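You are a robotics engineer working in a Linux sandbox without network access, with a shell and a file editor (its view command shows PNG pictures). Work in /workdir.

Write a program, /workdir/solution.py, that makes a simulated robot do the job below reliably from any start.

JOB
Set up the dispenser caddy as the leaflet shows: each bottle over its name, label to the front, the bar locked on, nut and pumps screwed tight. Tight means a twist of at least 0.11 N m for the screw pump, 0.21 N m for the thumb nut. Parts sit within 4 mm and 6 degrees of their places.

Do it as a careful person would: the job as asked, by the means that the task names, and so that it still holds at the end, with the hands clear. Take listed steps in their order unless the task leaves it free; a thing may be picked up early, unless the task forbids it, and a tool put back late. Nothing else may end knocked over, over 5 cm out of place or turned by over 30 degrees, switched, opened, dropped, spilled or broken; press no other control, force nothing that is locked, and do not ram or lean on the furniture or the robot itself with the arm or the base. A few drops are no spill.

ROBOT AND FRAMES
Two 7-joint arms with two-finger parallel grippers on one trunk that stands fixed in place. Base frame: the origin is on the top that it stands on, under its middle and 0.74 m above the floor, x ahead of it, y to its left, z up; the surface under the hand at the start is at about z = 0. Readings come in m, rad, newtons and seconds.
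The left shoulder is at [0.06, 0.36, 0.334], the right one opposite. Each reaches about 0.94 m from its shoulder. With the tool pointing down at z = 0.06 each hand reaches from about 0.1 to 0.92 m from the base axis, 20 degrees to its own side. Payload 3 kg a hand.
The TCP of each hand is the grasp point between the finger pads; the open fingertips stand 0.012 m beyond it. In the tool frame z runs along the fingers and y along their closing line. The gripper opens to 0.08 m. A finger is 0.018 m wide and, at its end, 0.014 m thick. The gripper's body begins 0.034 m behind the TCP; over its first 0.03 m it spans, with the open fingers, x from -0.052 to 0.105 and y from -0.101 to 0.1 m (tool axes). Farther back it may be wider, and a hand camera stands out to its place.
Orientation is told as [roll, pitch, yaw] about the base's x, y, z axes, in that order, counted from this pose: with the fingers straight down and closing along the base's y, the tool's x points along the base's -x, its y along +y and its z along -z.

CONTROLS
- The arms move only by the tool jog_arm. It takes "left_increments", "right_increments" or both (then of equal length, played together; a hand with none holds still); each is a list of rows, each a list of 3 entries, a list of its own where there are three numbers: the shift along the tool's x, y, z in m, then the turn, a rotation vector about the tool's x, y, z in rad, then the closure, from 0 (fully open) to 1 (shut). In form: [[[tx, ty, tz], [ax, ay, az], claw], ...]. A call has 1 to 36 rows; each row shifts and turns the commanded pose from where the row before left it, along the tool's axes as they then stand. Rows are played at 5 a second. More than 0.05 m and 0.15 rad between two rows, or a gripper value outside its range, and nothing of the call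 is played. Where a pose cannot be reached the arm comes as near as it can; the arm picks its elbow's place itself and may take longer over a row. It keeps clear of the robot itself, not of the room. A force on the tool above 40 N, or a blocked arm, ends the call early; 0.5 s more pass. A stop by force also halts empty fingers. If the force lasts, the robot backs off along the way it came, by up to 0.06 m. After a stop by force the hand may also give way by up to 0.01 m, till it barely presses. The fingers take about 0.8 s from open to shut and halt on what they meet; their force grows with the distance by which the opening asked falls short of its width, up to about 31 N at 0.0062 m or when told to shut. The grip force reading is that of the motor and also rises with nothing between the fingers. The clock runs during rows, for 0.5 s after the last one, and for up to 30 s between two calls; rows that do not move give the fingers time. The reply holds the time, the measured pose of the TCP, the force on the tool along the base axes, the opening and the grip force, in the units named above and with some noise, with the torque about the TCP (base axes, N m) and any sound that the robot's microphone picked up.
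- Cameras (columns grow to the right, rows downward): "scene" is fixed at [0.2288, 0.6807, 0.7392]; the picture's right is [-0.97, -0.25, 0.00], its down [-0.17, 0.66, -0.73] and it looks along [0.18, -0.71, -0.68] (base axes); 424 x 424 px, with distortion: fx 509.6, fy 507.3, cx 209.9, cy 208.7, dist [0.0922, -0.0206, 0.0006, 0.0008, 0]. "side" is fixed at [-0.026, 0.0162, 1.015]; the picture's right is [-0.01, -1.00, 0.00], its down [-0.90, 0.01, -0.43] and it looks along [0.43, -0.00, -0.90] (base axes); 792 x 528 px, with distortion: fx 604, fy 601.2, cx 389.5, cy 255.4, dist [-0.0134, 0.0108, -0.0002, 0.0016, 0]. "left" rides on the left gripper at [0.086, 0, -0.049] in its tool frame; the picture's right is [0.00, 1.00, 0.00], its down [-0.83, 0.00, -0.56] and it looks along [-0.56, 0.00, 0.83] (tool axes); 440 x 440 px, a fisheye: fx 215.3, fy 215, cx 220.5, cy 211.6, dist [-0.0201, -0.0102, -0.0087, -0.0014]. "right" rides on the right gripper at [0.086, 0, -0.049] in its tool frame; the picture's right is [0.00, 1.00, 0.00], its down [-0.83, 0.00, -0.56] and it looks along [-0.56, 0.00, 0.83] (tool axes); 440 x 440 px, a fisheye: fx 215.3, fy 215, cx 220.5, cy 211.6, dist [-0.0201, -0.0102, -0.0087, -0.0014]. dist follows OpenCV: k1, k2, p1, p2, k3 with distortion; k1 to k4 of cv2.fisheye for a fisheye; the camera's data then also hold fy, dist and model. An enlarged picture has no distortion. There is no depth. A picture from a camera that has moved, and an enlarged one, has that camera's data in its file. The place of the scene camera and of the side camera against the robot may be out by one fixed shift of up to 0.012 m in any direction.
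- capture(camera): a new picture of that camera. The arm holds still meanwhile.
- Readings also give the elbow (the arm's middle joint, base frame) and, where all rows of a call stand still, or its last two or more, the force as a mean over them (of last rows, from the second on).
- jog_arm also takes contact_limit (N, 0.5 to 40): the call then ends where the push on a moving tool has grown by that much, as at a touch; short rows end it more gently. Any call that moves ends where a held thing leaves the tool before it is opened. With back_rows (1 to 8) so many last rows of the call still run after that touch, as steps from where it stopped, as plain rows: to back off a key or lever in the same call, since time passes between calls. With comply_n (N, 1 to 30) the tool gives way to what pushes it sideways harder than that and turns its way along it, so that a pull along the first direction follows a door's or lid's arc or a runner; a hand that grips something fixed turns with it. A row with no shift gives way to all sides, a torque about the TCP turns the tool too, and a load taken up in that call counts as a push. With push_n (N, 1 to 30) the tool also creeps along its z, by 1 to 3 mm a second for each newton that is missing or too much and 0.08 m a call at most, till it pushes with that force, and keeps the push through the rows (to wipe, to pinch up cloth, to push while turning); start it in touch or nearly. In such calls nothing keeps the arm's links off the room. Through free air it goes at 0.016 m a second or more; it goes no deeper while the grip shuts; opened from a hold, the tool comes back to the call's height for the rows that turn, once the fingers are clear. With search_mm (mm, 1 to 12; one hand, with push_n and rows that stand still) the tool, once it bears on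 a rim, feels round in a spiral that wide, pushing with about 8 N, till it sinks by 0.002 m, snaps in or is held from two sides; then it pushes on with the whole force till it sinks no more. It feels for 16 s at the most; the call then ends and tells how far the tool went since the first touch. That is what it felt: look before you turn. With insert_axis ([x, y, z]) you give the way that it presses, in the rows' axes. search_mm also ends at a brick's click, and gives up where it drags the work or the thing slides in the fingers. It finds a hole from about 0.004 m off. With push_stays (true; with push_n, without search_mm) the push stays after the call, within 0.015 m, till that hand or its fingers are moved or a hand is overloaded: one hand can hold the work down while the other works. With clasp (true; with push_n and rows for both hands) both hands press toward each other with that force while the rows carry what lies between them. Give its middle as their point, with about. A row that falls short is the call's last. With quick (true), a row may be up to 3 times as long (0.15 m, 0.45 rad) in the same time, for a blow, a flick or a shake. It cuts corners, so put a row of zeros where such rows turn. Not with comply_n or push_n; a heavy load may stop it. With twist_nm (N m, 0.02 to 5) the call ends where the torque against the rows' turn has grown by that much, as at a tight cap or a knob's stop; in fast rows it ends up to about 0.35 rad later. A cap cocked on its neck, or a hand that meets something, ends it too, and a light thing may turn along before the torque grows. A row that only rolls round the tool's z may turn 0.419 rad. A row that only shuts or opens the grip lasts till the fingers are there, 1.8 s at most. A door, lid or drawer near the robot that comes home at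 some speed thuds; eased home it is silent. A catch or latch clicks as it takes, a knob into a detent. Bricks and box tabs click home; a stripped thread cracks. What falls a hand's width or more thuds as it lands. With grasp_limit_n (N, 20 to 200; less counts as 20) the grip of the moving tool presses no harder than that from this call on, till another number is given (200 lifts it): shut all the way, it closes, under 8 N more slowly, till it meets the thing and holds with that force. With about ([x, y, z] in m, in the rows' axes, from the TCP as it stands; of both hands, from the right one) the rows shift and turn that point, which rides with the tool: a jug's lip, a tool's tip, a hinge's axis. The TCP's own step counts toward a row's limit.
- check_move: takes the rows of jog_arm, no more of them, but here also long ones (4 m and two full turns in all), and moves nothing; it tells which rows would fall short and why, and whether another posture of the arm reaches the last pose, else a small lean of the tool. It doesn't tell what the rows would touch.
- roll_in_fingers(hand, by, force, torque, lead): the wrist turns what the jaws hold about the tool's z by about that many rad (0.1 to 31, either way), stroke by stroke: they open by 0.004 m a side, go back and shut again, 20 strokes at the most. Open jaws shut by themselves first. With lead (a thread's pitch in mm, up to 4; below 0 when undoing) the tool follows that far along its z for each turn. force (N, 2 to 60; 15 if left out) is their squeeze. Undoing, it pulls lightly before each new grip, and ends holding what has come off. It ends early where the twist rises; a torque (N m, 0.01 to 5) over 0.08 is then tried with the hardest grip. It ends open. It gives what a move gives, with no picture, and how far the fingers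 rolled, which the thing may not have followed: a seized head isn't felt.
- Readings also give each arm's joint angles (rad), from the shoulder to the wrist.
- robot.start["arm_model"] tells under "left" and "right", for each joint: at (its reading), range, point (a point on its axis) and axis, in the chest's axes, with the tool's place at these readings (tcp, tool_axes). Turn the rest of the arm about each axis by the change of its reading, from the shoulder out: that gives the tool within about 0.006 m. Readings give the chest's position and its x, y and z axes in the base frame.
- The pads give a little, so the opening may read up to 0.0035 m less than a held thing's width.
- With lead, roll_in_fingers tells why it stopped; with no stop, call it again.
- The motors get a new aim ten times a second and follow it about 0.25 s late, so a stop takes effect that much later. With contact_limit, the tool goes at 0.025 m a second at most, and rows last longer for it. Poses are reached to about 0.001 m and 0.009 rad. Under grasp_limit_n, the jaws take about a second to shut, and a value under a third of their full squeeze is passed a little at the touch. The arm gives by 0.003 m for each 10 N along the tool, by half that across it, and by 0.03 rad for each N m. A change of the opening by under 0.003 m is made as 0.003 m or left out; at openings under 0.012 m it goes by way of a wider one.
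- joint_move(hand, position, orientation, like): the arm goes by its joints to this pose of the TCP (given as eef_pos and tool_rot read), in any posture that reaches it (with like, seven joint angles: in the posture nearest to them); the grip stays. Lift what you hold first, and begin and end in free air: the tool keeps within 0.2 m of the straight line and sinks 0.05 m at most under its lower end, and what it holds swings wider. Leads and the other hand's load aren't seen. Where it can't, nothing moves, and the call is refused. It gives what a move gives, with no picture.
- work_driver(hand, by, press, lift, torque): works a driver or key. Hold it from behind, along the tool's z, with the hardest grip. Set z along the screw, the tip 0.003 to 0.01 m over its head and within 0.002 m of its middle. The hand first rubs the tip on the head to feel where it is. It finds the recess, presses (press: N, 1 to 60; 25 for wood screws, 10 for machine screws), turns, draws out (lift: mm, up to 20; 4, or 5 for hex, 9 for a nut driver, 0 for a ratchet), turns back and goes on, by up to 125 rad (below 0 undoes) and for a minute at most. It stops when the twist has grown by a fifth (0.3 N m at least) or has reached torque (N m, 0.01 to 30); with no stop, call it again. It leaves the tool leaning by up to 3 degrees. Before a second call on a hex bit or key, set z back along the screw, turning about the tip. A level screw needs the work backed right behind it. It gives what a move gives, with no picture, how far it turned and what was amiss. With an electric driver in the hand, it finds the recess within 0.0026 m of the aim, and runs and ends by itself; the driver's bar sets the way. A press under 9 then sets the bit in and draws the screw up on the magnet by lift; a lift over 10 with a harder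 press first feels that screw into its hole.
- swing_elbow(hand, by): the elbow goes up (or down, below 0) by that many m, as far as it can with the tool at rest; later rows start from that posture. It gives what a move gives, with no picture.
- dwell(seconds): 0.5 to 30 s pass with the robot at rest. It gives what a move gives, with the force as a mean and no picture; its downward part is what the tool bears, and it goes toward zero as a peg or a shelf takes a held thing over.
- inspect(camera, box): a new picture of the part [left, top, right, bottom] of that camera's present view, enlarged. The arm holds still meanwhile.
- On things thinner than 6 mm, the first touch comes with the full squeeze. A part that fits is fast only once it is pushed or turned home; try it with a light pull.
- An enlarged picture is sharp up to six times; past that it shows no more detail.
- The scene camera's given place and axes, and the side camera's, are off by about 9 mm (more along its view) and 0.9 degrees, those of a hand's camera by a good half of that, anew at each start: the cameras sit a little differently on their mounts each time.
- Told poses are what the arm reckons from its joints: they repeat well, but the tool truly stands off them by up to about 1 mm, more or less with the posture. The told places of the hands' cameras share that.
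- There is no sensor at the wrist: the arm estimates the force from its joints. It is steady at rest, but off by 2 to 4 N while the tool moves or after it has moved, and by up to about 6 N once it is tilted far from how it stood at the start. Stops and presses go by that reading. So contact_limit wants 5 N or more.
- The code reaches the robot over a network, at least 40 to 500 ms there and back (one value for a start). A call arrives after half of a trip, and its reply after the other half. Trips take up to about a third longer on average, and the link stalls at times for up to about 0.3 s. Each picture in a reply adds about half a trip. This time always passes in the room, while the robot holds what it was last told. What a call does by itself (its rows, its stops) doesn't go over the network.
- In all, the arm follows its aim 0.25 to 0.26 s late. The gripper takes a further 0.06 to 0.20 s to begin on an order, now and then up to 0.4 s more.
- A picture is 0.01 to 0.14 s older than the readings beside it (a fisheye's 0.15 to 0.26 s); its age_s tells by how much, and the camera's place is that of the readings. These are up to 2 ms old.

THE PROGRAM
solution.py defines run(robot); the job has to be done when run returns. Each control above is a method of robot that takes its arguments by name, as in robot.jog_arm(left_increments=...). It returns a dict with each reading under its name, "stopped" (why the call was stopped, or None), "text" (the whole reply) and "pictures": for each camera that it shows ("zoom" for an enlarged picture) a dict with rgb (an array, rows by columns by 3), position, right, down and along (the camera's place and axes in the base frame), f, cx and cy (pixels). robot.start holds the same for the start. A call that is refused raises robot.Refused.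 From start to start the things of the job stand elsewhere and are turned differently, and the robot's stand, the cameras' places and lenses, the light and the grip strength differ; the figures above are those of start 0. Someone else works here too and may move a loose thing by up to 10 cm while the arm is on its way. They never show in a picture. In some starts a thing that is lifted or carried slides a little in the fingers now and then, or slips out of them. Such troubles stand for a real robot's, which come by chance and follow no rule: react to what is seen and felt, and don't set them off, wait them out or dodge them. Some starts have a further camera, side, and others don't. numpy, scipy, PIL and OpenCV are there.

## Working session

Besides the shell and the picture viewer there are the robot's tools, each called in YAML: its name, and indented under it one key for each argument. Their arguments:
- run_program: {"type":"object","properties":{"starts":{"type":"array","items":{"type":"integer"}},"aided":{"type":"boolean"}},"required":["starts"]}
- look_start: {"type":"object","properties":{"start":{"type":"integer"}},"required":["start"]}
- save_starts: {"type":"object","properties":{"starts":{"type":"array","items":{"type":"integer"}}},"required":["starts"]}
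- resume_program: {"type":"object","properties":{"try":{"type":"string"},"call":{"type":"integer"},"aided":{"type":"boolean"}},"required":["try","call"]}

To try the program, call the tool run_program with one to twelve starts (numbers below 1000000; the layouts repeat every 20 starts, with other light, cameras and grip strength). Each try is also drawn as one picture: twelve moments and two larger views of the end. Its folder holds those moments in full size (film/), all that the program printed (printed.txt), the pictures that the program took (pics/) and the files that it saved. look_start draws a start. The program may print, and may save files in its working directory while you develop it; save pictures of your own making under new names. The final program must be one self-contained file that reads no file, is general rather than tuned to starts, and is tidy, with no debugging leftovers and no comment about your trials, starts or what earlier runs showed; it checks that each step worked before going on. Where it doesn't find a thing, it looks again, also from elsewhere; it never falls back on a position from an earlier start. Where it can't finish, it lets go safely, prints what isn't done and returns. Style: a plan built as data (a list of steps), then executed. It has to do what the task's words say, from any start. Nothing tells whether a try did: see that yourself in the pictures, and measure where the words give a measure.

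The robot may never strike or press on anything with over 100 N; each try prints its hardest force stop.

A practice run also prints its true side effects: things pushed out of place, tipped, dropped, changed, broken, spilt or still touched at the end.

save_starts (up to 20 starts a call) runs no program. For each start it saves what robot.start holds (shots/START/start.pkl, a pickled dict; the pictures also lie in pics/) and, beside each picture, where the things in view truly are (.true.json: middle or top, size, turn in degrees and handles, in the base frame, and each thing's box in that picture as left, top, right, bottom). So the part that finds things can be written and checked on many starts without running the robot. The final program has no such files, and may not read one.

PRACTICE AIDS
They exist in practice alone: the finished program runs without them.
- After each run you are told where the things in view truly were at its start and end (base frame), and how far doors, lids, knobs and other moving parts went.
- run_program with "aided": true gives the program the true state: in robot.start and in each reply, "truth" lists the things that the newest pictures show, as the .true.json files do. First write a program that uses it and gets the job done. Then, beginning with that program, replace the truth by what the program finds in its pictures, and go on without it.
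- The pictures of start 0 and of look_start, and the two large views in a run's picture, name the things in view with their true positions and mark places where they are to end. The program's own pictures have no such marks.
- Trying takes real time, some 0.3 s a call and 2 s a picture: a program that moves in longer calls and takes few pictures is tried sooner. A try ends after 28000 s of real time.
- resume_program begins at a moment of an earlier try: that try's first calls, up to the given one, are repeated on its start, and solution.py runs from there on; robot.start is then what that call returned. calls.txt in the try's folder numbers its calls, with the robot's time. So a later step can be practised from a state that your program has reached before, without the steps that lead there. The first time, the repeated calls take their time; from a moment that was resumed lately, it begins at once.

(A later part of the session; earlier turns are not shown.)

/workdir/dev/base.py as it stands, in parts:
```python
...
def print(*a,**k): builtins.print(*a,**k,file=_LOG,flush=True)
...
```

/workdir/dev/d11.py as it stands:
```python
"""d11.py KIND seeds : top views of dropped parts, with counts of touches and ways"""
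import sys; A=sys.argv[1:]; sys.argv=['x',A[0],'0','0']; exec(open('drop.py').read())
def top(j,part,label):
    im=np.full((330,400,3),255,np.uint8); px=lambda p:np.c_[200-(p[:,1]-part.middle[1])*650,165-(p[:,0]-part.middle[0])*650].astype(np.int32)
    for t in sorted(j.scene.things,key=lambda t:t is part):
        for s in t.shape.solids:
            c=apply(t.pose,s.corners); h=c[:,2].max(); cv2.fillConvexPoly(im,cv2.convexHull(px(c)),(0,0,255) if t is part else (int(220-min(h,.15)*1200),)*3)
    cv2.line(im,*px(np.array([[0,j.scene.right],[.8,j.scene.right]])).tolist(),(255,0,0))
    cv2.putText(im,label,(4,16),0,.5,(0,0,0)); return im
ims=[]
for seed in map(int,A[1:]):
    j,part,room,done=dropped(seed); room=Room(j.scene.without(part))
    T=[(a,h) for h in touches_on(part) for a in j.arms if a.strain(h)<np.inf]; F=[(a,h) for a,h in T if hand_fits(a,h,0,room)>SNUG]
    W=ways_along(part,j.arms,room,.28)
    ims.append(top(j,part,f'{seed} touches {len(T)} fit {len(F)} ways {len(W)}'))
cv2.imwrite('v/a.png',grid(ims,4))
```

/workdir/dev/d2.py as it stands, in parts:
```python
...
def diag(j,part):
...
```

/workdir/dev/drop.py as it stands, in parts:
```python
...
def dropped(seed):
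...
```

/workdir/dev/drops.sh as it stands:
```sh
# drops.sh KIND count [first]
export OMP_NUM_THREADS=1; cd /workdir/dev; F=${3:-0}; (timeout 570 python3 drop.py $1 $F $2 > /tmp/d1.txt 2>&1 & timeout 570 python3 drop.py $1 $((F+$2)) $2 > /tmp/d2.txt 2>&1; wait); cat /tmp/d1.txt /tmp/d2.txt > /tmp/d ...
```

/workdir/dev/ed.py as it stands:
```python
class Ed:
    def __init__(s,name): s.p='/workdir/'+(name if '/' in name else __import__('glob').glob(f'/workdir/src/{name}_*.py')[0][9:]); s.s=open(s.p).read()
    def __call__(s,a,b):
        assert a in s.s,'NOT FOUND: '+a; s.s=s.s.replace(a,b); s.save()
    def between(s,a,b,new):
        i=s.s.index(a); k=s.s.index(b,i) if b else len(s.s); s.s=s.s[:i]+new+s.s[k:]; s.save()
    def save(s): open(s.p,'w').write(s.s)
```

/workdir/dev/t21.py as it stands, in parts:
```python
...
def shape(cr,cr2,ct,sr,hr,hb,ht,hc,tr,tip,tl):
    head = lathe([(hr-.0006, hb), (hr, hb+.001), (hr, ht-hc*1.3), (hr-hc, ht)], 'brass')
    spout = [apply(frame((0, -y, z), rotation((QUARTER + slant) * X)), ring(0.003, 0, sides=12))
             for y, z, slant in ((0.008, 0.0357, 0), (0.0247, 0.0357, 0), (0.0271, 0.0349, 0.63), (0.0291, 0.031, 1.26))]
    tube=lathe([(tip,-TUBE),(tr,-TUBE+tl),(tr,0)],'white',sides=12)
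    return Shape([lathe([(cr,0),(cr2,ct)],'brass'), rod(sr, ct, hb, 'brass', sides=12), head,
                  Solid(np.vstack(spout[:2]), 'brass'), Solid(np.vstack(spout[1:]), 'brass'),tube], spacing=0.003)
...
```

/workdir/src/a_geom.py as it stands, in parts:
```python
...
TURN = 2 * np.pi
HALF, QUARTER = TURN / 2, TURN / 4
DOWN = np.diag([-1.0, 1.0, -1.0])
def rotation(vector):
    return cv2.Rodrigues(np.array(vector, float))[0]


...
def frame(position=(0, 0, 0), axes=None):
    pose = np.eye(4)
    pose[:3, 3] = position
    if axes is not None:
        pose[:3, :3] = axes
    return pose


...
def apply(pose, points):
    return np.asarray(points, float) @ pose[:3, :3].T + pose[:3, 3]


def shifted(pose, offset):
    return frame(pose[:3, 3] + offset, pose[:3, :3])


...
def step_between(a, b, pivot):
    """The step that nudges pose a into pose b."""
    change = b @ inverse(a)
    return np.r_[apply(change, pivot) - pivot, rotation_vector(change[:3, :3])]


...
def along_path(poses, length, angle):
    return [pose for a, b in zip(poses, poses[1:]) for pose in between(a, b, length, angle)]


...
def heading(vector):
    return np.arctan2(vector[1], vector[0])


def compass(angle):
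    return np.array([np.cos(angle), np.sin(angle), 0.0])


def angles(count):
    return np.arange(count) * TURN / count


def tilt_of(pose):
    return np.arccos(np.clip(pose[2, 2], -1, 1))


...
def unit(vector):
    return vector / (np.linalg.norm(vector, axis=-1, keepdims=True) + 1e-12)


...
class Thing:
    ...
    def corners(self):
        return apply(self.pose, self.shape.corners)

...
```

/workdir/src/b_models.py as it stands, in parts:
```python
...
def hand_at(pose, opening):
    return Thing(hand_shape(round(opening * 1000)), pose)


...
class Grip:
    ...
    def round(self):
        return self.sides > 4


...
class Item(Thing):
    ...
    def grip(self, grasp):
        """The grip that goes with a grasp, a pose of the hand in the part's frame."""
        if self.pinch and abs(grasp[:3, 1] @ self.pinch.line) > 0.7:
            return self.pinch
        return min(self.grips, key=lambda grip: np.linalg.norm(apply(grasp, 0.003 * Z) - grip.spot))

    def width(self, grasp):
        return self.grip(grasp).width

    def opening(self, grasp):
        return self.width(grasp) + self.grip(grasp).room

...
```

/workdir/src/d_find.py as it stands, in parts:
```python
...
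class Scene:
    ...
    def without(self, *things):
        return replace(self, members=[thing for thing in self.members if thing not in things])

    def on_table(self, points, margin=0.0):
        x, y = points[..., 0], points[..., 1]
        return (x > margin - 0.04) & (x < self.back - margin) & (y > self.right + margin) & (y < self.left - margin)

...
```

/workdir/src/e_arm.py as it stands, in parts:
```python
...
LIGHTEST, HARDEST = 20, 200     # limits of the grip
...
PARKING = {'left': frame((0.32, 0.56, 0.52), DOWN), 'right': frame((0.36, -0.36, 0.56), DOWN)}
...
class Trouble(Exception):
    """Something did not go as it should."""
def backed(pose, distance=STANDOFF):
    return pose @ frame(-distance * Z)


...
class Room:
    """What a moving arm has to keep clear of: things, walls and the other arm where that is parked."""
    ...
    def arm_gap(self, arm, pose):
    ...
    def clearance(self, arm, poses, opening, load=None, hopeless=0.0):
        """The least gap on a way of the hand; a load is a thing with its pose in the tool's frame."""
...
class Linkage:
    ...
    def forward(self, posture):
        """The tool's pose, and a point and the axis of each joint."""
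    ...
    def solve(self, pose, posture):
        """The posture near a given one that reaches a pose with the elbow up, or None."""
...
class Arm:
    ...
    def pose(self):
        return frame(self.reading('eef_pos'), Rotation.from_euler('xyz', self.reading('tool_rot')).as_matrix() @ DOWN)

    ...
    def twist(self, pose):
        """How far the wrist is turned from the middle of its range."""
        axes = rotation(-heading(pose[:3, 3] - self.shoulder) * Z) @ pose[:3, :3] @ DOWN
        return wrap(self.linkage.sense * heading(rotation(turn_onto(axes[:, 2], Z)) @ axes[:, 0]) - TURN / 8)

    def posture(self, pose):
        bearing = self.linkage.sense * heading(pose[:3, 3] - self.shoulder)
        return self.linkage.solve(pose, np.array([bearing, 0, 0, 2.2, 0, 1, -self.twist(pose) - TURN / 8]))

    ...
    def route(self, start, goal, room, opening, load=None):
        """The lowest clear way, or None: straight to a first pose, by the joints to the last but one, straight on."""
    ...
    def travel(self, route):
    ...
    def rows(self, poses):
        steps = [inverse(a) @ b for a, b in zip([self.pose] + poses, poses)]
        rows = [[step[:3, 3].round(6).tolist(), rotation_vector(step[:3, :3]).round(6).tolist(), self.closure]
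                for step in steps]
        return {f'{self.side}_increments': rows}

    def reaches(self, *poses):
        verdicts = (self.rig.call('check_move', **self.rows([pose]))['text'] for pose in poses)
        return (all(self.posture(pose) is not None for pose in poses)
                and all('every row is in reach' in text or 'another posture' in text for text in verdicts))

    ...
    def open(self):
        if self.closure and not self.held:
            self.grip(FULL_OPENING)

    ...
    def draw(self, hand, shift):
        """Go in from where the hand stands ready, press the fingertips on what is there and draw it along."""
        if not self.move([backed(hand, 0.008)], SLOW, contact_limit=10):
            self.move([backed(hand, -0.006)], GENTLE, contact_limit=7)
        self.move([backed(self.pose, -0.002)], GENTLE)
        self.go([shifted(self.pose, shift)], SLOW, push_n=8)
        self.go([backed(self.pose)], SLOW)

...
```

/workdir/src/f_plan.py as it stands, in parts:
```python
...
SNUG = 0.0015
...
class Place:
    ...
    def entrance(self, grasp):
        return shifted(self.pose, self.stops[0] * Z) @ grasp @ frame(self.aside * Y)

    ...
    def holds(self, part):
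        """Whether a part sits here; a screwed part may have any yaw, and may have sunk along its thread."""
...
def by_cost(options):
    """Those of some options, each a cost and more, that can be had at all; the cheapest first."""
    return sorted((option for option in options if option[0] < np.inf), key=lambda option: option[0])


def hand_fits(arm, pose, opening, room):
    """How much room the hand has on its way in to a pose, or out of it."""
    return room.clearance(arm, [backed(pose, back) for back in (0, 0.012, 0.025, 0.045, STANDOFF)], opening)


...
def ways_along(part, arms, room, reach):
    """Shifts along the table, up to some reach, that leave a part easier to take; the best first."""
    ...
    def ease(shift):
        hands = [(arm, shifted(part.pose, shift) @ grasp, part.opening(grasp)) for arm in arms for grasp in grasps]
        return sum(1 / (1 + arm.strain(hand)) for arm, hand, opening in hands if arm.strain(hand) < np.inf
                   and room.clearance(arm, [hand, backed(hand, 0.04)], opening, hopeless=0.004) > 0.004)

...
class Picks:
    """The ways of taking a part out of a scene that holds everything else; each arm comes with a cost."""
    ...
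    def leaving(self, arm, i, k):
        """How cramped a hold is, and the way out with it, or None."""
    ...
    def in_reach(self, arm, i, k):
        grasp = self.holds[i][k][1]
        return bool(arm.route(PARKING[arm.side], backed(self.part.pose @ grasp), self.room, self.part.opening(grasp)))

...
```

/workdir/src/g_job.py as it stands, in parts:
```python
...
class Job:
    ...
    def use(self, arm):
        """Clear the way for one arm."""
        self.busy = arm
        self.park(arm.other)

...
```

View /workdir/dev/v/a.png

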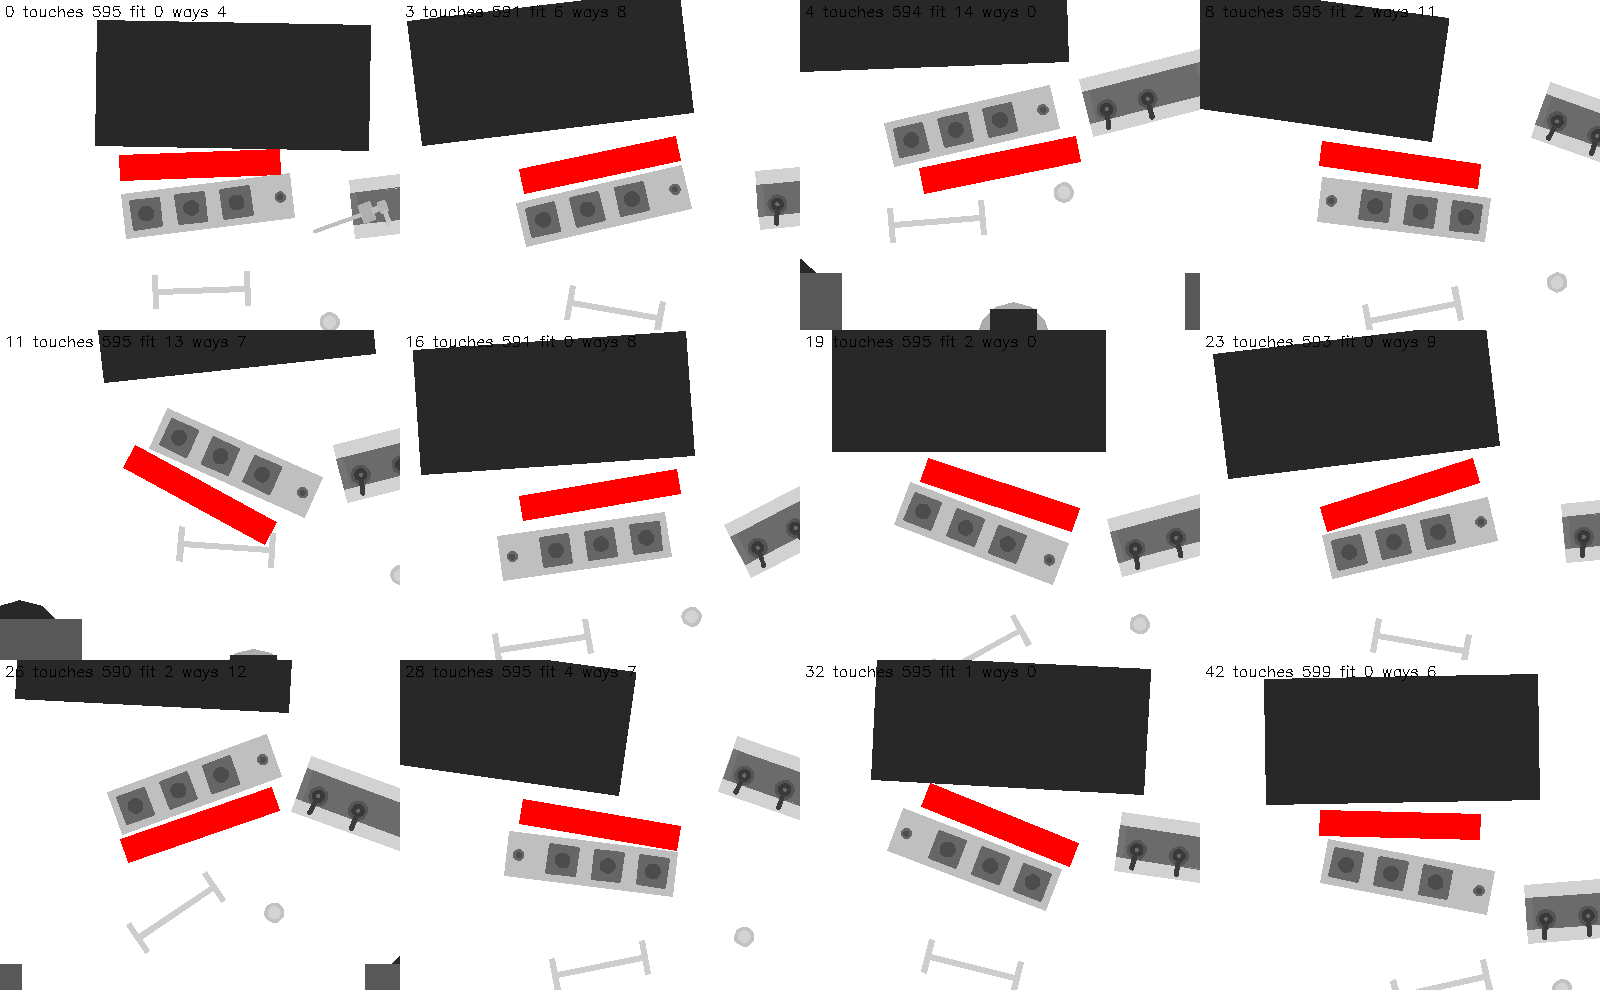

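```bash
cd /workdir/runs && grep -l "has slipped" */log.txt | tr '\n' ' '; echo; for f in $(grep -l "has slipped" 03[0-9]_*/log.txt 04[0-9]_*/log.txt); do echo "== $f"; grep -B3 "has slipped" $f | cut -c1-170; done | head -120
```

```text
030_start17/log.txt 030_start19/log.txt 030_start4/log.txt 031_start0/log.txt 031_start14/log.txt 036_start34/log.txt 
== 030_start17/log.txt
[ 808  1085 1184]  refit caddy s0.5 m0.70 o0.80 d [-0.2  0.4  0. ] [0.  0.  0.1] [393.  112.4   0. ] y-109 t0.0 err[-0.   0.4  1. ] dy0 T0
[ 808  1085 1184]  refit nut s0.4 m0.93 o0.53 d [-0.1 -0.3  1.2] [0. 0. 0.] [356.9   6.1 111.4] y156 t0.0 err[-0.1  0.1 -0.1] dy-28 T0
[ 929  1346 1441]    > jog_arm r [0.3412, 0.0037, 0.1171] [-1.4, -5.7, -0.1] stops so far: 1, the hardest at 49 N | stopped in row 22 (right hand): the force on the tool 
[ 929  1351 1441] ## trouble: the nut has slipped
--
[1000  1477 1571] ## trouble: the arm was stopped at the nut
[1001  1477 1576]    > jog_arm r [0.3399, 0.0128, 0.1254] [-0.7, -1.7, -7.0] stops so far: 2, the hardest at 49 N | stopped in row 4 (right hand): CONTACT
[1002  1478 1581]    > jog_arm r [0.3098, 0.0654, 0.1225] [-1.4, 0.0, -6.9] stops so far: 2, the hardest at 49 N
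[1002  1480 1581] ## trouble: the nut has slipped
== 030_start19/log.txt
[ 700  1250 1274] ## trouble: the arm was stopped at the nut
[ 701  1250 1281]    > jog_arm r [0.3004, -0.1245, 0.1295] [-3.2, -0.8, -4.4] stops so far: 1, the hardest at 40 N | stopped in row 5 (right hand): CONTACT
[ 702  1251 1283]    > jog_arm r [0.3015, -0.1237, 0.169] [-0.7, -0.2, 1.3] stops so far: 1, the hardest at 40 N | stopped in row 2 (right hand): the held thing left the 
[ 702  1253 1283] ## trouble: the nut has slipped
--
[ 757  1351 1360]    > jog_arm r [0.2999, -0.123, 0.1169] [-0.2, 0.7, 0.1] stops so far: 3, the hardest at 40 N | stopped in row 22 (right hand): the force on the tool pa
[ 757  1356 1360] ## trouble: the arm was stopped at the nut
[ 758  1356 1366]    > jog_arm r [0.2994, -0.1229, 0.1494] [-0.2, -1.1, 1.3] stops so far: 3, the hardest at 40 N | stopped in row 7 (right hand): the held thing left the
[ 758  1358 1366] ## trouble: the nut has slipped
--
[ 880  1578 1548]    > jog_arm r [0.2982, -0.1147, 0.1167] [-5.4, -3.9, 4.3] stops so far: 5, the hardest at 45 N | stopped in row 17 (right hand): the force on the tool 
[ 880  1582 1548] ## trouble: the arm was stopped at the nut
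[ 881  1582 1554]    > jog_arm r [0.2995, -0.1134, 0.1533] [-2.2, -2.0, 1.2] stops so far: 5, the hardest at 45 N | stopped in row 8 (right hand): the held thing left the
[ 881  1584 1554] ## trouble: the nut has slipped
== 030_start4/log.txt
[ 647  1068 1125] PICK shampoo bottle right spot[ 0.   2.5 94.2] z[-0.   -0.26 -0.97] x[-0.   -0.97  0.26] out [ 0.  0. 30.]
[ 654  1078 1129]  refit shampoo bottle s0.9 m0.94 o0.71 d [ 0.7 -1.1  0. ] [0.  0.  1.2] [306.3 156.1   8. ] y102 t0.0 err[ 0.3 -0.9 -0. ] dy-1 T0
[ 660  1089 1137]    > jog_arm r [0.3034, 0.156, 0.1207] [1.2, 1.8, -0.3] stopped in row 4 (right hand): the held thing left the tool; the commanded pose is now the measu
[ 660  1090 1137] ## trouble: the shampoo bottle has slipped
== 031_start0/log.txt
[ 341   530  575] PICK nut left spot[ 0.3  0.6 16.9] z[-0.13 -0.22 -0.97] x[ 0.48  0.84 -0.26] out [ 0.  0. 30.]
[ 348   544  579]  refit nut s0.9 m0.89 o0.64 d [-0.4  0.3  0. ] [0. 0. 0.] [ 253.9 -115.7    0. ] y7 t0.0 err[ 0.9  0.3 -0.5] dy101 T0
[ 354   553  587]    > joint_move l [0.2797, -0.0863, 0.0718] [-1.4, -0.6, -1.9] stopped (left hand): the held thing left the tool; the commanded pose is now the measured
[ 354   554  587] ## trouble: the nut has slipped
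--
[ 434   694  696] PICK nut left spot[ 0.   0.  14.5] z[-1.  0.  0.] x[-0.  0. -1.] out [ 0.  0. 40.]
[ 442   705  702]  refit nut s0.8 m0.86 o0.53 d [0.3 1.  0. ] [-0.  -0.  -0.2] [ 251.5 -124.4   14.8] y-43 t90.0 err[ 0.  -0.4 -0.2] dy-134 T90
[ 453   725  719]    > jog_arm l [0.4683, 0.3912, 0.0398] [2.5, -0.6, 0.5] stopped in row 6 (left hand): the held thing left the tool; the commanded pose is now the measu
[ 453   726  719] ## trouble: the nut has slipped
== 031_start14/log.txt
[ 105   165  248] PICK shampoo bottle left spot[ 0.  0. 85.] z[ 0.  0. -1.] x[-0. -1.  0.] out [ 0.  0. 30.]
[ 111   176  253]  refit shampoo bottle s0.9 m0.92 o0.67 d [-0.3  0.6  0. ] [ 0.   0.  -1.9] [403. 334.  -0.] y159 t0.0 err[-1.  0.  0.] dy0 T0
[ 119   187  262]    > jog_arm l [0.402, 0.3337, 0.189] [-0.8, 0.7, -1.2] stopped in row 4 (left hand): the held thing left the tool; the commanded pose is now the measur
[ 119   188  262] ## trouble: the shampoo bottle has slipped
--
[ 154   238  297] PICK conditioner bottle left spot[ 0.  0. 85.] z[-0.   -0.5  -0.87] x[-0.   -0.87  0.5 ] out [ 0.  0. 30.]
[ 161   245  302]  refit conditioner bottle s1.0 m0.98 o0.73 d [ 0.5 -0.6  0. ] [ 0.   0.  -0.1] [311.1 237.   -0. ] y-96 t0.0 err[-0.9 -0.  -0. ] dy-0 T0
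[ 169   256  311]    > joint_move l [0.3112, 0.2369, 0.1152] [0.6, 0.5, -0.9] stopped (left hand): the held thing left the tool; the commanded pose is now the measured on
[ 169   257  311] ## trouble: the conditioner bottle has slipped
--
[ 319   448  468] PICK shampoo bottle left spot[-6.7  0.  91.7] z[ 0.71  0.   -0.71] x[-0.71  0.   -0.71] out [ 0.  0. 40.]
[ 327   460  474]  refit shampoo bottle s0.8 m0.88 o0.78 d [-1.4 -0.2  0. ] [-0.  -0.   0.2] [460.6 485.   23.4] y-40 t89.9 err[-1.3 -0.   0.5] dy-21 T90
[ 336   472  486]    > joint_move l [0.4243, 0.329, 0.1322] [0.0, 0.4, 0.7] stopped (left hand): the held thing left the tool; the commanded pose is now the measured one
[ 336   474  486] ## trouble: the shampoo bottle has slipped
== 036_start34/log.txt
[1140  1777 1770] PICK pump right spot[ 7.6  3.2 20.8] z[-0.8  -0.34 -0.5 ] x[-0.46 -0.2   0.87] out [ 0.  0. 40.]
[1147  1797 1774]  refit pump s0.7 m0.77 o0.61 d [-0.   0.4  0. ] [ 0.  -0.   0.5] [ 490.3 -485.7   14.5] y44 t90.0 err[ 0.3 -0.7  0.1] dy1 T90
[1153  1806 1781]    > jog_arm r [0.5044, -0.5005, 0.0624] [-2.5, 1.6, 0.8] stopped in row 8 (right hand): the held thing left the tool; the commanded pose is now the mea
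[1153  1808 1781] ## trouble: the pump has slipped
```

```bash
cd /workdir/runs && for d in 047_*; do echo "== $d"; cat $d/printed.txt | grep -v "^done" | head -20; done; ls 047_start79; head -5 047_start79/calls.txt
```

```text
== 047_start61
== 047_start64
== 047_start67
trouble: the views of the right camera do not agree
trouble: the views of the right camera do not agree
trouble: the bar has slipped
trouble: there is no way to take the bar and put it down
trouble: there is no way to take the bar and put it down
trouble: there is no way to take the bar and put it down
trouble: there is no way to take the bar and put it down
trouble: there is no way to take the bar and put it down
trouble: there is no way to take the bar and put it down
NOT DONE: lay the bar over the necks and the stud
NOT DONE: screw the nut tight
NOT DONE: screw a pump tight on the shampoo
NOT DONE: screw a pump tight on the conditioner
NOT DONE: screw a pump tight on the body wash
NOT DONE: check the finished caddy
== 047_start68
== 047_start70
trouble: the body wash bottle has slipped
trouble: the bar has slipped
trouble: the bar has slipped
== 047_start71
== 047_start73
== 047_start77
trouble: the shampoo bottle has slipped
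trouble: the pump has slipped
trouble: the pump or the caddy is not where it was
== 047_start78
== 047_start79
trouble: the right arm was stopped: stopped (right hand): the force on the tool passed its limit at 59 N (the readings are from after the stop); the commanded pose is now the measured one
calls.txt
film
film.png
pics
printed.txt
solution.py
1 1.5 s jog_arm
2 2.9 s jog_arm
3 4.5 s joint_move
4 6.6 s joint_move
5 7.5 s jog_arm
```

```bash
cd /workdir/dev && export OMP_NUM_THREADS=1 && cat > d12.py <<'EOF'
"""d12.py KIND seeds : why is there no pick?"""
import sys; A=sys.argv[1:]; sys.argv=['x',A[0],'0','0']; exec(open('drop.py').read())
for seed in map(int,A[1:]):
    j,part,room,done=dropped(seed); sc=j.scene.without(part); pk=Picks(part,sc,{a:0 for a in j.arms},3)
    print(seed,'starts',len(pk.starts),'ways',len(pk.ways)); rows=[]
    for c,a,i in pk.starts:
        for k,(_,g) in enumerate(pk.holds[i]):
            H=part.pose@g; gap=hand_fits(a,H,part.opening(g),pk.room); rows.append((gap,a,i,k,g,H))
    rows.sort(key=lambda r:-r[0])
    for gap,a,i,k,g,H in rows[:6]:
        h=hand_at(H,part.opening(g))
        print(f'  {gap*1e3:.1f} {a.side} pinch{part.grip(g) is part.pinch} k{k} lean{HALF-tilt_of(H):.2f} z{H[:3,2]} x{H[:3,0]} low{h.corners[:,2].min()*1e3:.1f} rest{pk.rest.gap(h)*1e3:.1f} all{pk.room.gap(h)*1e3:.1f} arm{pk.room.arm_gap(a,H)*1e3:.0f}',pk.leaving(a,i,k)[0],pk.in_reach(a,i,k))
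EOF
python3 d12.py bar 4 11 26
```

```text
4 starts 138 ways 5
  3.3 right pinchTrue k4 lean0.44 z[ 0.41  0.08 -0.91] x[-0.89 -0.18 -0.42] low2.4 rest15.1 all3.3 arm47 inf True
  3.3 left pinchTrue k4 lean0.44 z[ 0.41  0.08 -0.91] x[-0.89 -0.18 -0.42] low2.4 rest15.1 all3.3 arm38 inf False
  2.7 right pinchTrue k4 lean0.35 z[ 0.34  0.07 -0.94] x[-0.92 -0.19 -0.34] low2.8 rest10.5 all2.7 arm57 inf True
  2.7 left pinchTrue k4 lean0.35 z[ 0.34  0.07 -0.94] x[-0.92 -0.19 -0.34] low2.8 rest10.5 all2.7 arm53 inf True
  2.2 right pinchTrue k3 lean0.44 z[ 0.41  0.08 -0.91] x[-0.89 -0.18 -0.42] low1.3 rest14.3 all2.2 arm47 inf True
  2.2 left pinchTrue k3 lean0.44 z[ 0.41  0.08 -0.91] x[-0.89 -0.18 -0.42] low1.3 rest14.3 all2.2 arm38 inf False
11 starts 161 ways 5
  2.7 left pinchTrue k4 lean0.35 z[ 0.3  -0.16 -0.94] x[-0.82  0.45 -0.34] low2.8 rest9.3 all2.7 arm68 inf True
  2.7 right pinchTrue k4 lean0.35 z[ 0.3  -0.16 -0.94] x[-0.82  0.45 -0.34] low2.8 rest9.3 all2.7 arm44 inf False
  2.0 left pinchTrue k4 lean0.26 z[ 0.23 -0.12 -0.97] x[-0.85  0.46 -0.26] low3.4 rest4.9 all2.0 arm72 inf True
  2.0 right pinchTrue k4 lean0.26 z[ 0.23 -0.12 -0.97] x[-0.85  0.46 -0.26] low3.4 rest4.9 all2.0 arm51 inf True
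  1.5 left pinchTrue k3 lean0.35 z[ 0.3  -0.16 -0.94] x[-0.82  0.45 -0.34] low1.7 rest8.1 all1.5 arm68 inf True
  1.5 right pinchTrue k3 lean0.35 z[ 0.3  -0.16 -0.94] x[-0.82  0.45 -0.34] low1.7 rest8.1 all1.5 arm45 inf False
26 starts 138 ways 5
  2.7 right pinchTrue k4 lean0.35 z[ 0.32  0.11 -0.94] x[-0.89 -0.31 -0.34] low2.8 rest5.3 all2.7 arm86 inf True
  2.7 left pinchTrue k4 lean0.35 z[ 0.32  0.11 -0.94] x[-0.89 -0.31 -0.34] low2.8 rest5.3 all2.7 arm73 inf True
  1.5 right pinchTrue k3 lean0.35 z[ 0.32  0.11 -0.94] x[-0.89 -0.31 -0.34] low1.7 rest4.8 all1.5 arm86 inf True
  1.5 left pinchTrue k3 lean0.35 z[ 0.32  0.11 -0.94] x[-0.89 -0.31 -0.34] low1.7 rest4.8 all1.5 arm74 inf True
  1.1 right pinchTrue k4 lean0.26 z[ 0.24  0.08 -0.97] x[-0.91 -0.32 -0.26] low3.4 rest1.1 all1.1 arm84 inf True
  1.1 left pinchTrue k4 lean0.26 z[ 0.24  0.08 -0.97] x[-0.91 -0.32 -0.26] low3.4 rest1.1 all1.1 arm78 inf True
```

```bash
cd /workdir/dev && export OMP_NUM_THREADS=1 && cat >> d12.py <<'EOF'
        print('      post',a.posture(H) is not None,[ (w[-1]*1e3,round(1e3*pk.rest.clearance(a,along_path([shifted(H,o) for o in [0*Z]+w],.012,1),part.width(g)),1)) for w in pk.ways])
EOF
python3 d12.py bar 4 | head -8; grep -n "def angles" -A4 ../src/a_geom.py;  grep -n "def along_path" -A12 ../src/a_geom.py
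```

```text
4 starts 138 ways 5
  3.3 right pinchTrue k4 lean0.44 z[ 0.41  0.08 -0.91] x[-0.89 -0.18 -0.42] low2.4 rest15.1 all3.3 arm47 inf True
      post False [(array([ 0.,  0., 30.]), np.float64(15.0)), (array([ 0.,  0., 40.]), np.float64(15.0)), (array([ 0.,  0., 63.]), np.float64(14.3)), (array([ 0., 20., 43.]), np.float64(10.8)), (array([-10.  ,  17.32,  43.  ]), np.float64(13.3))]
  3.3 left pinchTrue k4 lean0.44 z[ 0.41  0.08 -0.91] x[-0.89 -0.18 -0.42] low2.4 rest15.1 all3.3 arm38 inf False
      post False [(array([ 0.,  0., 30.]), np.float64(15.0)), (array([ 0.,  0., 40.]), np.float64(15.0)), (array([ 0.,  0., 63.]), np.float64(14.3)), (array([ 0., 20., 43.]), np.float64(10.8)), (array([-10.  ,  17.32,  43.  ]), np.float64(13.3))]
  2.7 right pinchTrue k4 lean0.35 z[ 0.34  0.07 -0.94] x[-0.92 -0.19 -0.34] low2.8 rest10.5 all2.7 arm57 inf True
      post False [(array([ 0.,  0., 30.]), np.float64(10.7)), (array([ 0.,  0., 40.]), np.float64(10.7)), (array([ 0.,  0., 63.]), np.float64(10.2)), (array([ 0., 20., 43.]), np.float64(7.1)), (array([-10.  ,  17.32,  43.  ]), np.float64(10.7))]
  2.7 left pinchTrue k4 lean0.35 z[ 0.34  0.07 -0.94] x[-0.92 -0.19 -0.34] low2.8 rest10.5 all2.7 arm53 inf True
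104:def angles(count):
105-    return np.arange(count) * TURN / count
106-
107-
108-def tilt_of(pose):
88:def along_path(poses, length, angle):
89-    return [pose for a, b in zip(poses, poses[1:]) for pose in between(a, b, length, angle)]
90-
91-
92-def wrap(angle):
93-    return (angle + HALF) % TURN - HALF
94-
95-
96-def heading(vector):
97-    return np.arctan2(vector[1], vector[0])
98-
99-
100-def compass(angle):
```

```bash
cd /workdir/dev && export OMP_NUM_THREADS=1 && cat > /tmp/x.py <<'EOF'
import sys; sys.argv=['x','bar','4']; exec(open('d12.py').read().replace('rows[:6]','rows[:1]'))
L=a.linkage; print(L.low,L.high)
pose=H; bearing=L.sense*heading(pose[:3,3]-a.shoulder); posture=np.array([bearing,0,0,2.2,0,1,-a.twist(pose)-TURN/8]); upright=np.array([0,0,1,0,.16,0,0])
for _ in range(30):
    tool,points,axes=L.forward(posture); miss=step_between(tool,pose,tool[:3,3])*np.repeat((300,60),3)
    jac=np.c_[300*np.cross(axes,tool[:3,3]-points),60*axes]
    step=np.linalg.solve(jac@jac.T+np.diag(upright+.05),jac@miss-upright*posture)
    posture=np.clip(posture+step/max(1,2*np.abs(step).max()),L.low+.06,L.high-.06)
    if _%3==0: print(posture,np.abs(step).max(),np.linalg.norm(miss))
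EOF
python3 /tmp/x.py
```

```text
4 starts 138 ways 5
  3.3 right pinchTrue k4 lean0.44 z[ 0.41  0.08 -0.91] x[-0.89 -0.18 -0.42] low2.4 rest15.1 all3.3 arm47 inf True
      post False [(array([ 0.,  0., 30.]), np.float64(15.0)), (array([ 0.,  0., 40.]), np.float64(15.0)), (array([ 0.,  0., 63.]), np.float64(14.3)), (array([ 0., 20., 43.]), np.float64(10.8)), (array([-10.  ,  17.32,  43.  ]), np.float64(13.3))]
[-2.86 -1.73 -2.86  0.1  -2.86 -0.58 -3.65] [2.86 1.73 2.86 3.04 2.86 3.12 2.08]
[ 1.11 -0.04  0.    2.59 -0.17  0.5   1.  ] 1.1645067960699191 87.82112164106975
[ 1.14  0.31 -0.19  2.56 -1.67  0.09  2.02] 1.4354788051674483 26.201304851382595
[ 1.03  0.42 -0.    2.48 -1.77  0.33  2.02] 0.5338783130816308 35.21602352349047
[ 1.04  0.42 -0.02  2.48 -1.76  0.31  2.02] 0.534503163717708 32.007927734960596
[ 1.04  0.42 -0.02  2.48 -1.76  0.32  2.02] 0.5343198815913545 32.060321671554355
[ 1.04  0.42 -0.02  2.48 -1.76  0.32  2.02] 0.5343252065664423 32.05996404296071
[ 1.04  0.42 -0.02  2.48 -1.76  0.32  2.02] 0.5343251031178965 32.05995738945034
[ 1.04  0.42 -0.02  2.48 -1.76  0.32  2.02] 0.534325104523043 32.05995771779896
[ 1.04  0.42 -0.02  2.48 -1.76  0.32  2.02] 0.5343251045144592 32.05995770985378
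[ 1.04  0.42 -0.02  2.48 -1.76  0.32  2.02] 0.5343251045142998 32.05995770998581
```

```bash
cd /workdir && sed -n 120,278p src/a_geom.py
```

```text
# ------------------------------------------------------------------ shapes


def edge_samples(a, b, one_face, other_face):
    """Rows of point, direction and the normals of the two faces, about every 3 mm of an edge."""
    count = int(np.linalg.norm(b - a) / 0.003 + 0.6) or 1
    share = (np.arange(count)[:, None] + 0.5) / count
    return np.hstack([a + share * (b - a), np.tile(np.r_[unit(b - a), one_face, other_face], (count, 1))])


class Solid:
    """A convex body: the hull of some corners."""

    def __init__(self, corners, colour=None):
        self.corners, self.colour = np.array(corners, float), colour
        self.hull = ConvexHull(self.corners)
        planes = np.unique(self.hull.equations.round(6) + 0.0, axis=0)
        self.normals, self.offsets = planes[:, :3], planes[:, 3]
        self.middle = self.corners.mean(0)
        self.radius = np.linalg.norm(self.corners - self.middle, axis=1).max()

    def moved(self, pose):
        return Solid(apply(pose, self.corners), self.colour)

    def distance(self, points):
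        """At most the true distance of each point; below zero inside."""
        return (self.normals @ points.T + self.offsets[:, None]).max(0)

    def entry(self, eye, rays, margin):
        """How far each unit ray runs until it enters the body, grown by a margin."""
        depth = np.full(len(rays), np.inf)
        towards = self.middle - eye
        near = np.flatnonzero(towards @ towards - (rays @ towards) ** 2 < (self.radius + 2 * abs(margin)) ** 2)
        rate = rays[near] @ self.normals.T + 1e-12
        crossing = (margin - self.normals @ eye - self.offsets) / rate
        enter = np.where(rate < 0, crossing, -np.inf).max(1)
        leave = np.where(rate > 0, crossing, np.inf).min(1)
        depth[near] = np.where((enter < leave) & (enter > 0), enter, np.inf)
        return depth

    def edges(self):
        normals = self.hull.equations[:, :3]
        for face, (corners, neighbours) in enumerate(zip(self.hull.simplices, self.hull.neighbors)):
            for k, other in enumerate(neighbours):
                if other > face and normals[face] @ normals[other] < 0.9999:
                    yield edge_samples(*self.corners[np.delete(corners, k)], normals[face], normals[other])

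    def skin(self, spacing):
        points = []
        for triangle in self.corners[self.hull.simplices]:
            count = int(np.linalg.norm(triangle - triangle[[1, 2, 0]], axis=1).max() / spacing) + 1
            i, j = np.triu_indices(count + 1)
            points.append(np.c_[i, j - i, count - j] / count @ triangle)
        points = np.vstack([self.corners] + points)
        return points[np.unique((points / spacing).round(), axis=0, return_index=True)[1]]


def box(xs, ys, zs, colour=None, bevel=0.0):
    """A cuboid; each extent is a pair, or a single number for a half width."""
    low, high = np.array([extent if np.ndim(extent) else (-extent, extent) for extent in (xs, ys, zs)]).T
    signs = np.array(list(itertools.product((-1, 1), repeat=3)))
    corners = [(low + high) / 2 + signs * ((high - low) / 2 - bevel * (1 - axis)) for axis in np.eye(3)]
    return Solid(np.unique(np.vstack(corners), axis=0), colour)


def ring(radius, z, x=0.0, sides=24):
    return np.array([(x, 0, z) + radius * compass(angle) for angle in angles(sides)])


def lathe(profile, colour=None, x=0.0, sides=24):
    """A round body about an upright axis, from pairs of radius and height."""
    return Solid(np.vstack([ring(radius, z, x, sides) for radius, z in profile]), colour)


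def rod(radius, bottom, top, colour=None, x=0.0, sides=24):
    return lathe([(radius, bottom), (radius, top)], colour, x, sides)


class Shape:
    """Solids, the rims of their openings (corners and facing, along z) and holes that one can see through.

    A turned shape looks the same from all round its z.
    """

    def __init__(self, solids, rims=(), holes=(), spacing=0.004, turned=False):
        self.solids, self.rims, self.holes, self.spacing, self.turned = solids, rims, holes, spacing, turned
        self.corners = np.vstack([solid.corners for solid in self.solids])
        self.low, self.high = self.corners.min(0), self.corners.max(0)
        self.middle = (self.low + self.high) / 2 * Z
        self.radius = np.linalg.norm(self.corners - self.middle, axis=1).max()
        self.colours = list(dict.fromkeys(solid.colour for solid in self.solids))

    def joined(self, other, pose):
        """This shape with another fixed to it; what ends up deep inside is left out."""
        solids = [solid.moved(pose) for solid in other.solids]
        rims = [(apply(pose, corners), pose[:3, :3] @ facing) for corners, facing in other.rims]
        return Shape(self.solids + [s for s in solids if self.distance(s.middle[None]) > -0.015], [*self.rims, *rims])

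    @cached_property
    def skin(self):
        points = np.vstack([solid.skin(self.spacing) for solid in self.solids])
        for corners, facing in self.rims:
            points = points[Solid(np.vstack([corners + 0.001 * facing, corners - 0.01 * facing])).distance(points) > 0]
        return points

    @cached_property
    def edge_table(self):
        rims = [edge_samples(corners[i - 1], corners[i], facing, 0 * Z)
                for corners, facing in self.rims for i in range(len(corners))]
        return np.vstack(rims + [edge for solid in self.solids for edge in solid.edges()])

    def distance(self, points):
        return np.min([solid.distance(points) for solid in self.solids], 0)

    def entry(self, eye, rays, margin):
        return np.min([solid.entry(eye, rays, margin) for solid in self.solids], 0)

    def edges(self, eye):
        """Points and directions of the edges that an eye sees, and which of them are outlines."""
        points, along, one_face, other_face = np.split(self.edge_table, 4, axis=1)
        one, other = [np.sum((eye - points) * face, 1) > 0 for face in (one_face, other_face)]
        outline = one != other
        index = np.flatnonzero(outline | one & (np.sum(one_face * other_face, 1) < 0.85))
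        depth = np.linalg.norm(points[index] - eye, axis=1)
        index = index[self.entry(eye, unit(points[index] - eye), -0.0002) > depth]
        return points[index], along[index], outline[index]


@dataclass(eq=False)
class Thing:
    shape: Shape
    pose: np.ndarray = None

    @property
    def middle(self):
        return apply(self.pose, self.shape.middle)

    @property
    def corners(self):
        return apply(self.pose, self.shape.corners)

    def entry(self, eye, rays, margin):
        return self.shape.entry(apply(inverse(self.pose), eye), rays @ self.pose[:3, :3], margin)


def lowest(shape, pose):
    return apply(pose, shape.corners)[:, 2].min()


def unhidden(eye, points, things, margin=-0.0003):
    rays, depth = unit(points - eye), np.linalg.norm(points - eye, axis=1)
    seen = np.ones(len(points), bool)
    for thing in things:
        seen[seen] = thing.entry(eye, rays[seen], margin) > depth[seen]
    return seen
```

```bash
cd /workdir/dev && cp -r ../src /tmp/src_before_draw && cat > /tmp/e.py <<'EOF'
from ed import Ed
f=Ed('f')
f.between('''    allowed, present, rated = min(room.gap(part), 0.003)''','''def way_to_place''','''    def is_free(shift):
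        moved = Thing(part.shape, shifted(part.pose, shift))
        return room.gap(moved) > allowed and room.scene.on_table(moved.corners, 0.04).all()

    allowed, present, rated = min(room.gap(part), 0.003) - 0.002, ease(0 * Z), []
    for direction in heading(part.pose[:3, 0] if abs(part.pose[2, 2]) > 0.5 else part.pose[:3, 2]) + angles(32):
        free = list(itertools.takewhile(is_free, np.outer(np.arange(0.008, reach, 0.008), compass(direction))))
        rated += [((present - ease(shift)) / (0.12 + np.linalg.norm(shift)), shift) for shift in free[:0:-6]]
    return [shift for cost, shift in by_cost(rated) if cost < 0]


def touches_on(part):
    """Poses of the hand in which its shut fingertips rest on top of a part: at its middle, or as far out as can be."""
    skin = apply(part.pose, part.shape.skin)
    top = skin[skin[:, 2] > skin[:, 2].max() - 0.001]
    spots = [top[np.linalg.norm(top - top.mean(0), axis=1).argmin()]]
    for _ in range(8):
        apart = np.linalg.norm(top[:, None] - spots, axis=2).min(1)
        if apart.max() > 0.02:
            spots.append(top[apart.argmax()])
    for yaw, lean in itertools.product(angles(24), np.linspace(-1, 1, 11)):
        axes = rotation(yaw * Z) @ rotation(lean * Y) @ DOWN
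        tip = axes @ (-0.009 * np.sign(round(axes[2, 0], 3)), 0, 0.012)
        for spot in spots:
            yield frame(spot + 0.005 * unit(spots[0] - spot) - tip, axes)


''')
f('''    def entrance(self, grasp):
        return shifted(self.pose, self.stops[0] * Z) @ grasp @ frame(self.aside * Y)
''','''    def entrance(self, grasp):
        hand = shifted(self.pose, self.stops[0] * Z) @ grasp
        return hand @ frame(-np.sign(hand[0, 1]) * self.aside * Y)
''')
f('''how far the hand steps aside at the first stop to see past the part''','''how far the hand keeps to the robot's side at the first stop, to see past the part''')
g=Ed('g')
g.between('''        touches = [(arm, hand) for _, arm, hand in by_cost(touches)''','''        raise Trouble(f'there is no way to take the {part.name} and put''','''        touches = ((arm, hand) for _, arm, hand in by_cost(touches) if hand_fits(arm, hand, 0, room) > SNUG
                   and arm.posture(hand) is not None and arm.route(PARKING[arm.side], backed(hand), whole, 0))
        for shift, (arm, hand) in itertools.product(ways_along(part, self.arms, room, reach), itertools.islice(touches, 80)):
            end = shifted(hand, shift)
            if room.clearance(arm, between(hand, end, 0.015, 1) + [backed(end)], 0) > SNUG:
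                self.use(arm)
                if arm.reaches(hand, end, backed(end)):
                    part.tries.append((arm, hand))
                    arm.grip(0, LIGHTEST)
                    self.travel(arm, backed(hand))
                    arm.draw(hand, shift)
                    part.pose = shifted(part.pose, shift)
                    return
''')
g('''        room = Room(self.scene.without(*moved))
        touches''','''        room, whole = Room(self.scene.without(*moved)), Room(self.scene)
        touches''')
g('''([part, self.rest], 0.04) if''','''([part, self.rest], 0.041) if''')
EOF
PYTHONPATH=. python3 /tmp/e.py; ./drops.sh bar 30; grep DRAW /tmp/d_bar.txt | cut -c1-150
```

```text
57 of 60 ok, 5 with draws
4 FAIL {'there is no way to take the bar and put '} [0.27 0.02 0.  ] z[0. 0. 1.] gap 12 48s FINE FINE
32 FAIL {'there is no way to take the bar and put '} [0.47 0.01 0.  ] z[0. 0. 1.] gap 3 28s FINE FINE
45 FAIL {'there is no way to take the bar and put '} [0.47 0.09 0.  ] z[0. 0. 1.] gap 2 31s FINE FINE
11 OK 27s FINE DRAW22(19s) bar:l0>cadd0
16 OK 24s FINE DRAW13(15s) [1.6] bar:r0>TABLE0 bar:r0>cadd0
26 OK 28s FINE DRAW2(18s) [2.0] bar:r15>TABLE15 bar:r0>cadd0
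42 OK 19s FINE DRAW27(9s) [1.6] bar:r0>TABLE0 bar:r0>cadd0
44 OK 24s FINE DRAW22(16s) bar:r0>cadd0
```

```bash
cd /workdir/dev && ./drops.sh nut 30; grep DRAW /tmp/d_nut.txt | cut -c1-150
```

```text
20 of 26 ok, 5 with draws
4 FAIL {'there is no way to take the nut and put '} [ 0.44 -0.12  0.01] z[-0.  0. -1.] gap 24 89s FINE FINE
7 FAIL {'there is no way to take the nut and put '} [ 0.34 -0.2   0.01] z[0. 0. 1.] gap 1 97s FINE FINE
11 FAIL {'there is no way to take the nut and put '} [ 0.34 -0.1   0.01] z[-0. -0. -1.] gap 4 99s FINE FINE
32 FAIL {'there is no way to take the nut and put '} [0.52 0.17 0.01] z[0.91 0.41 0.  ] gap 3 54s FINE FINE
38 FAIL {'there is no way to take the nut and put '} [ 0.4  -0.14  0.01] z[0. 0. 1.] gap 5 89s FINE FINE
39 FAIL {'there is no way to take the nut and put '} [ 0.3  -0.18  0.01] z[ 0. -0. -1.] gap 19 94s FINE FINE
8 OK 51s FINE DRAW13(8s) nut:l0>TABLE0 nut:l45>cadd45
12 OK 32s FINE DRAW13(6s) nut:l45>cadd45
30 OK 35s FINE DRAW13(6s) nut:l30>cadd60
31 OK 42s FINE DRAW9(8s) nut:l15>TABLE15 nut:l45>cadd45
37 OK 34s FINE DRAW8(9s) nut:r30>cadd60
```

```bash
cd /workdir/dev && ./drops.sh pump 20; grep DRAW /tmp/d_pump.txt | cut -c1-150
```

```text
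18 of 22 ok, 1 with draws
0 FAIL {'there is no way to take the pump and put'} [ 0.39 -0.26  0.01] z[-0.78 -0.62  0.  ] gap 4 146s pump:r30>pump60 pump:r0>cadd0 FINE DRAW3(7s) [2.1] pump:r45/LEN>TABLE31 pump:r30>pump60 pump:r0>
6 FAIL {'there is no clear way for the left arm'} [ 0.29 -0.04  0.01] z[ 0.68 -0.74  0.  ] gap 10 28s pump:r30>TABLE30 pump:l45>pump45 pump:r15>cadd15
8 FAIL {'there is no way to take the pump and put'} [0.46 0.04 0.01] z[ 0.4  -0.92  0.  ] gap 2 80s pump:r0>cadd0 pump:r45>pump45 pump:r0>cadd0 FINE FINE
20 FAIL {'there is no way to take the pump and put'} [ 0.36 -0.29  0.01] z[ 0.63 -0.78  0.  ] gap 1 82s pump:r45(17s)/TUBE>TABLE47 pump:r30>TABLE30 pump:r30>pump60 pump:r0>cadd0 FINE
0 FAIL {'there is no way to take the pump and put'} [ 0.39 -0.26  0.01] z[-0.78 -0.62  0.  ] gap 4 146s pump:r30>pump60 pump:r0>cadd0 FINE DRAW3(7s) [
```

```bash
cd /workdir/dev && export OMP_NUM_THREADS=1 && sed -i 's/^    T=\[(a,h).*$/    T=[(a,h) for h in touches_on(part) for a in j.arms if a.strain(h)<np.inf]; F=[(a,h) for a,h in T if hand_fits(a,h,0,room)>SNUG]; F2=[1 for a,h in F[::len(F)\/\/40+1] if a.posture(h) is not None]/; s/fit {len(F)}/fit {len(F)} ({len(F2)})/' d11.py && (python3 d11.py pump 0 6 8 20; cp v/a.png v/b.png; python3 d11.py nut 4 7 11 32 38 39 8 12; python3 -c "
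import cv2,numpy as np; cv2.imwrite('v/a.png',np.vstack([cv2.imread('v/a.png'),cv2.imread('v/b.png')]))")
```

```text
(no output)
```

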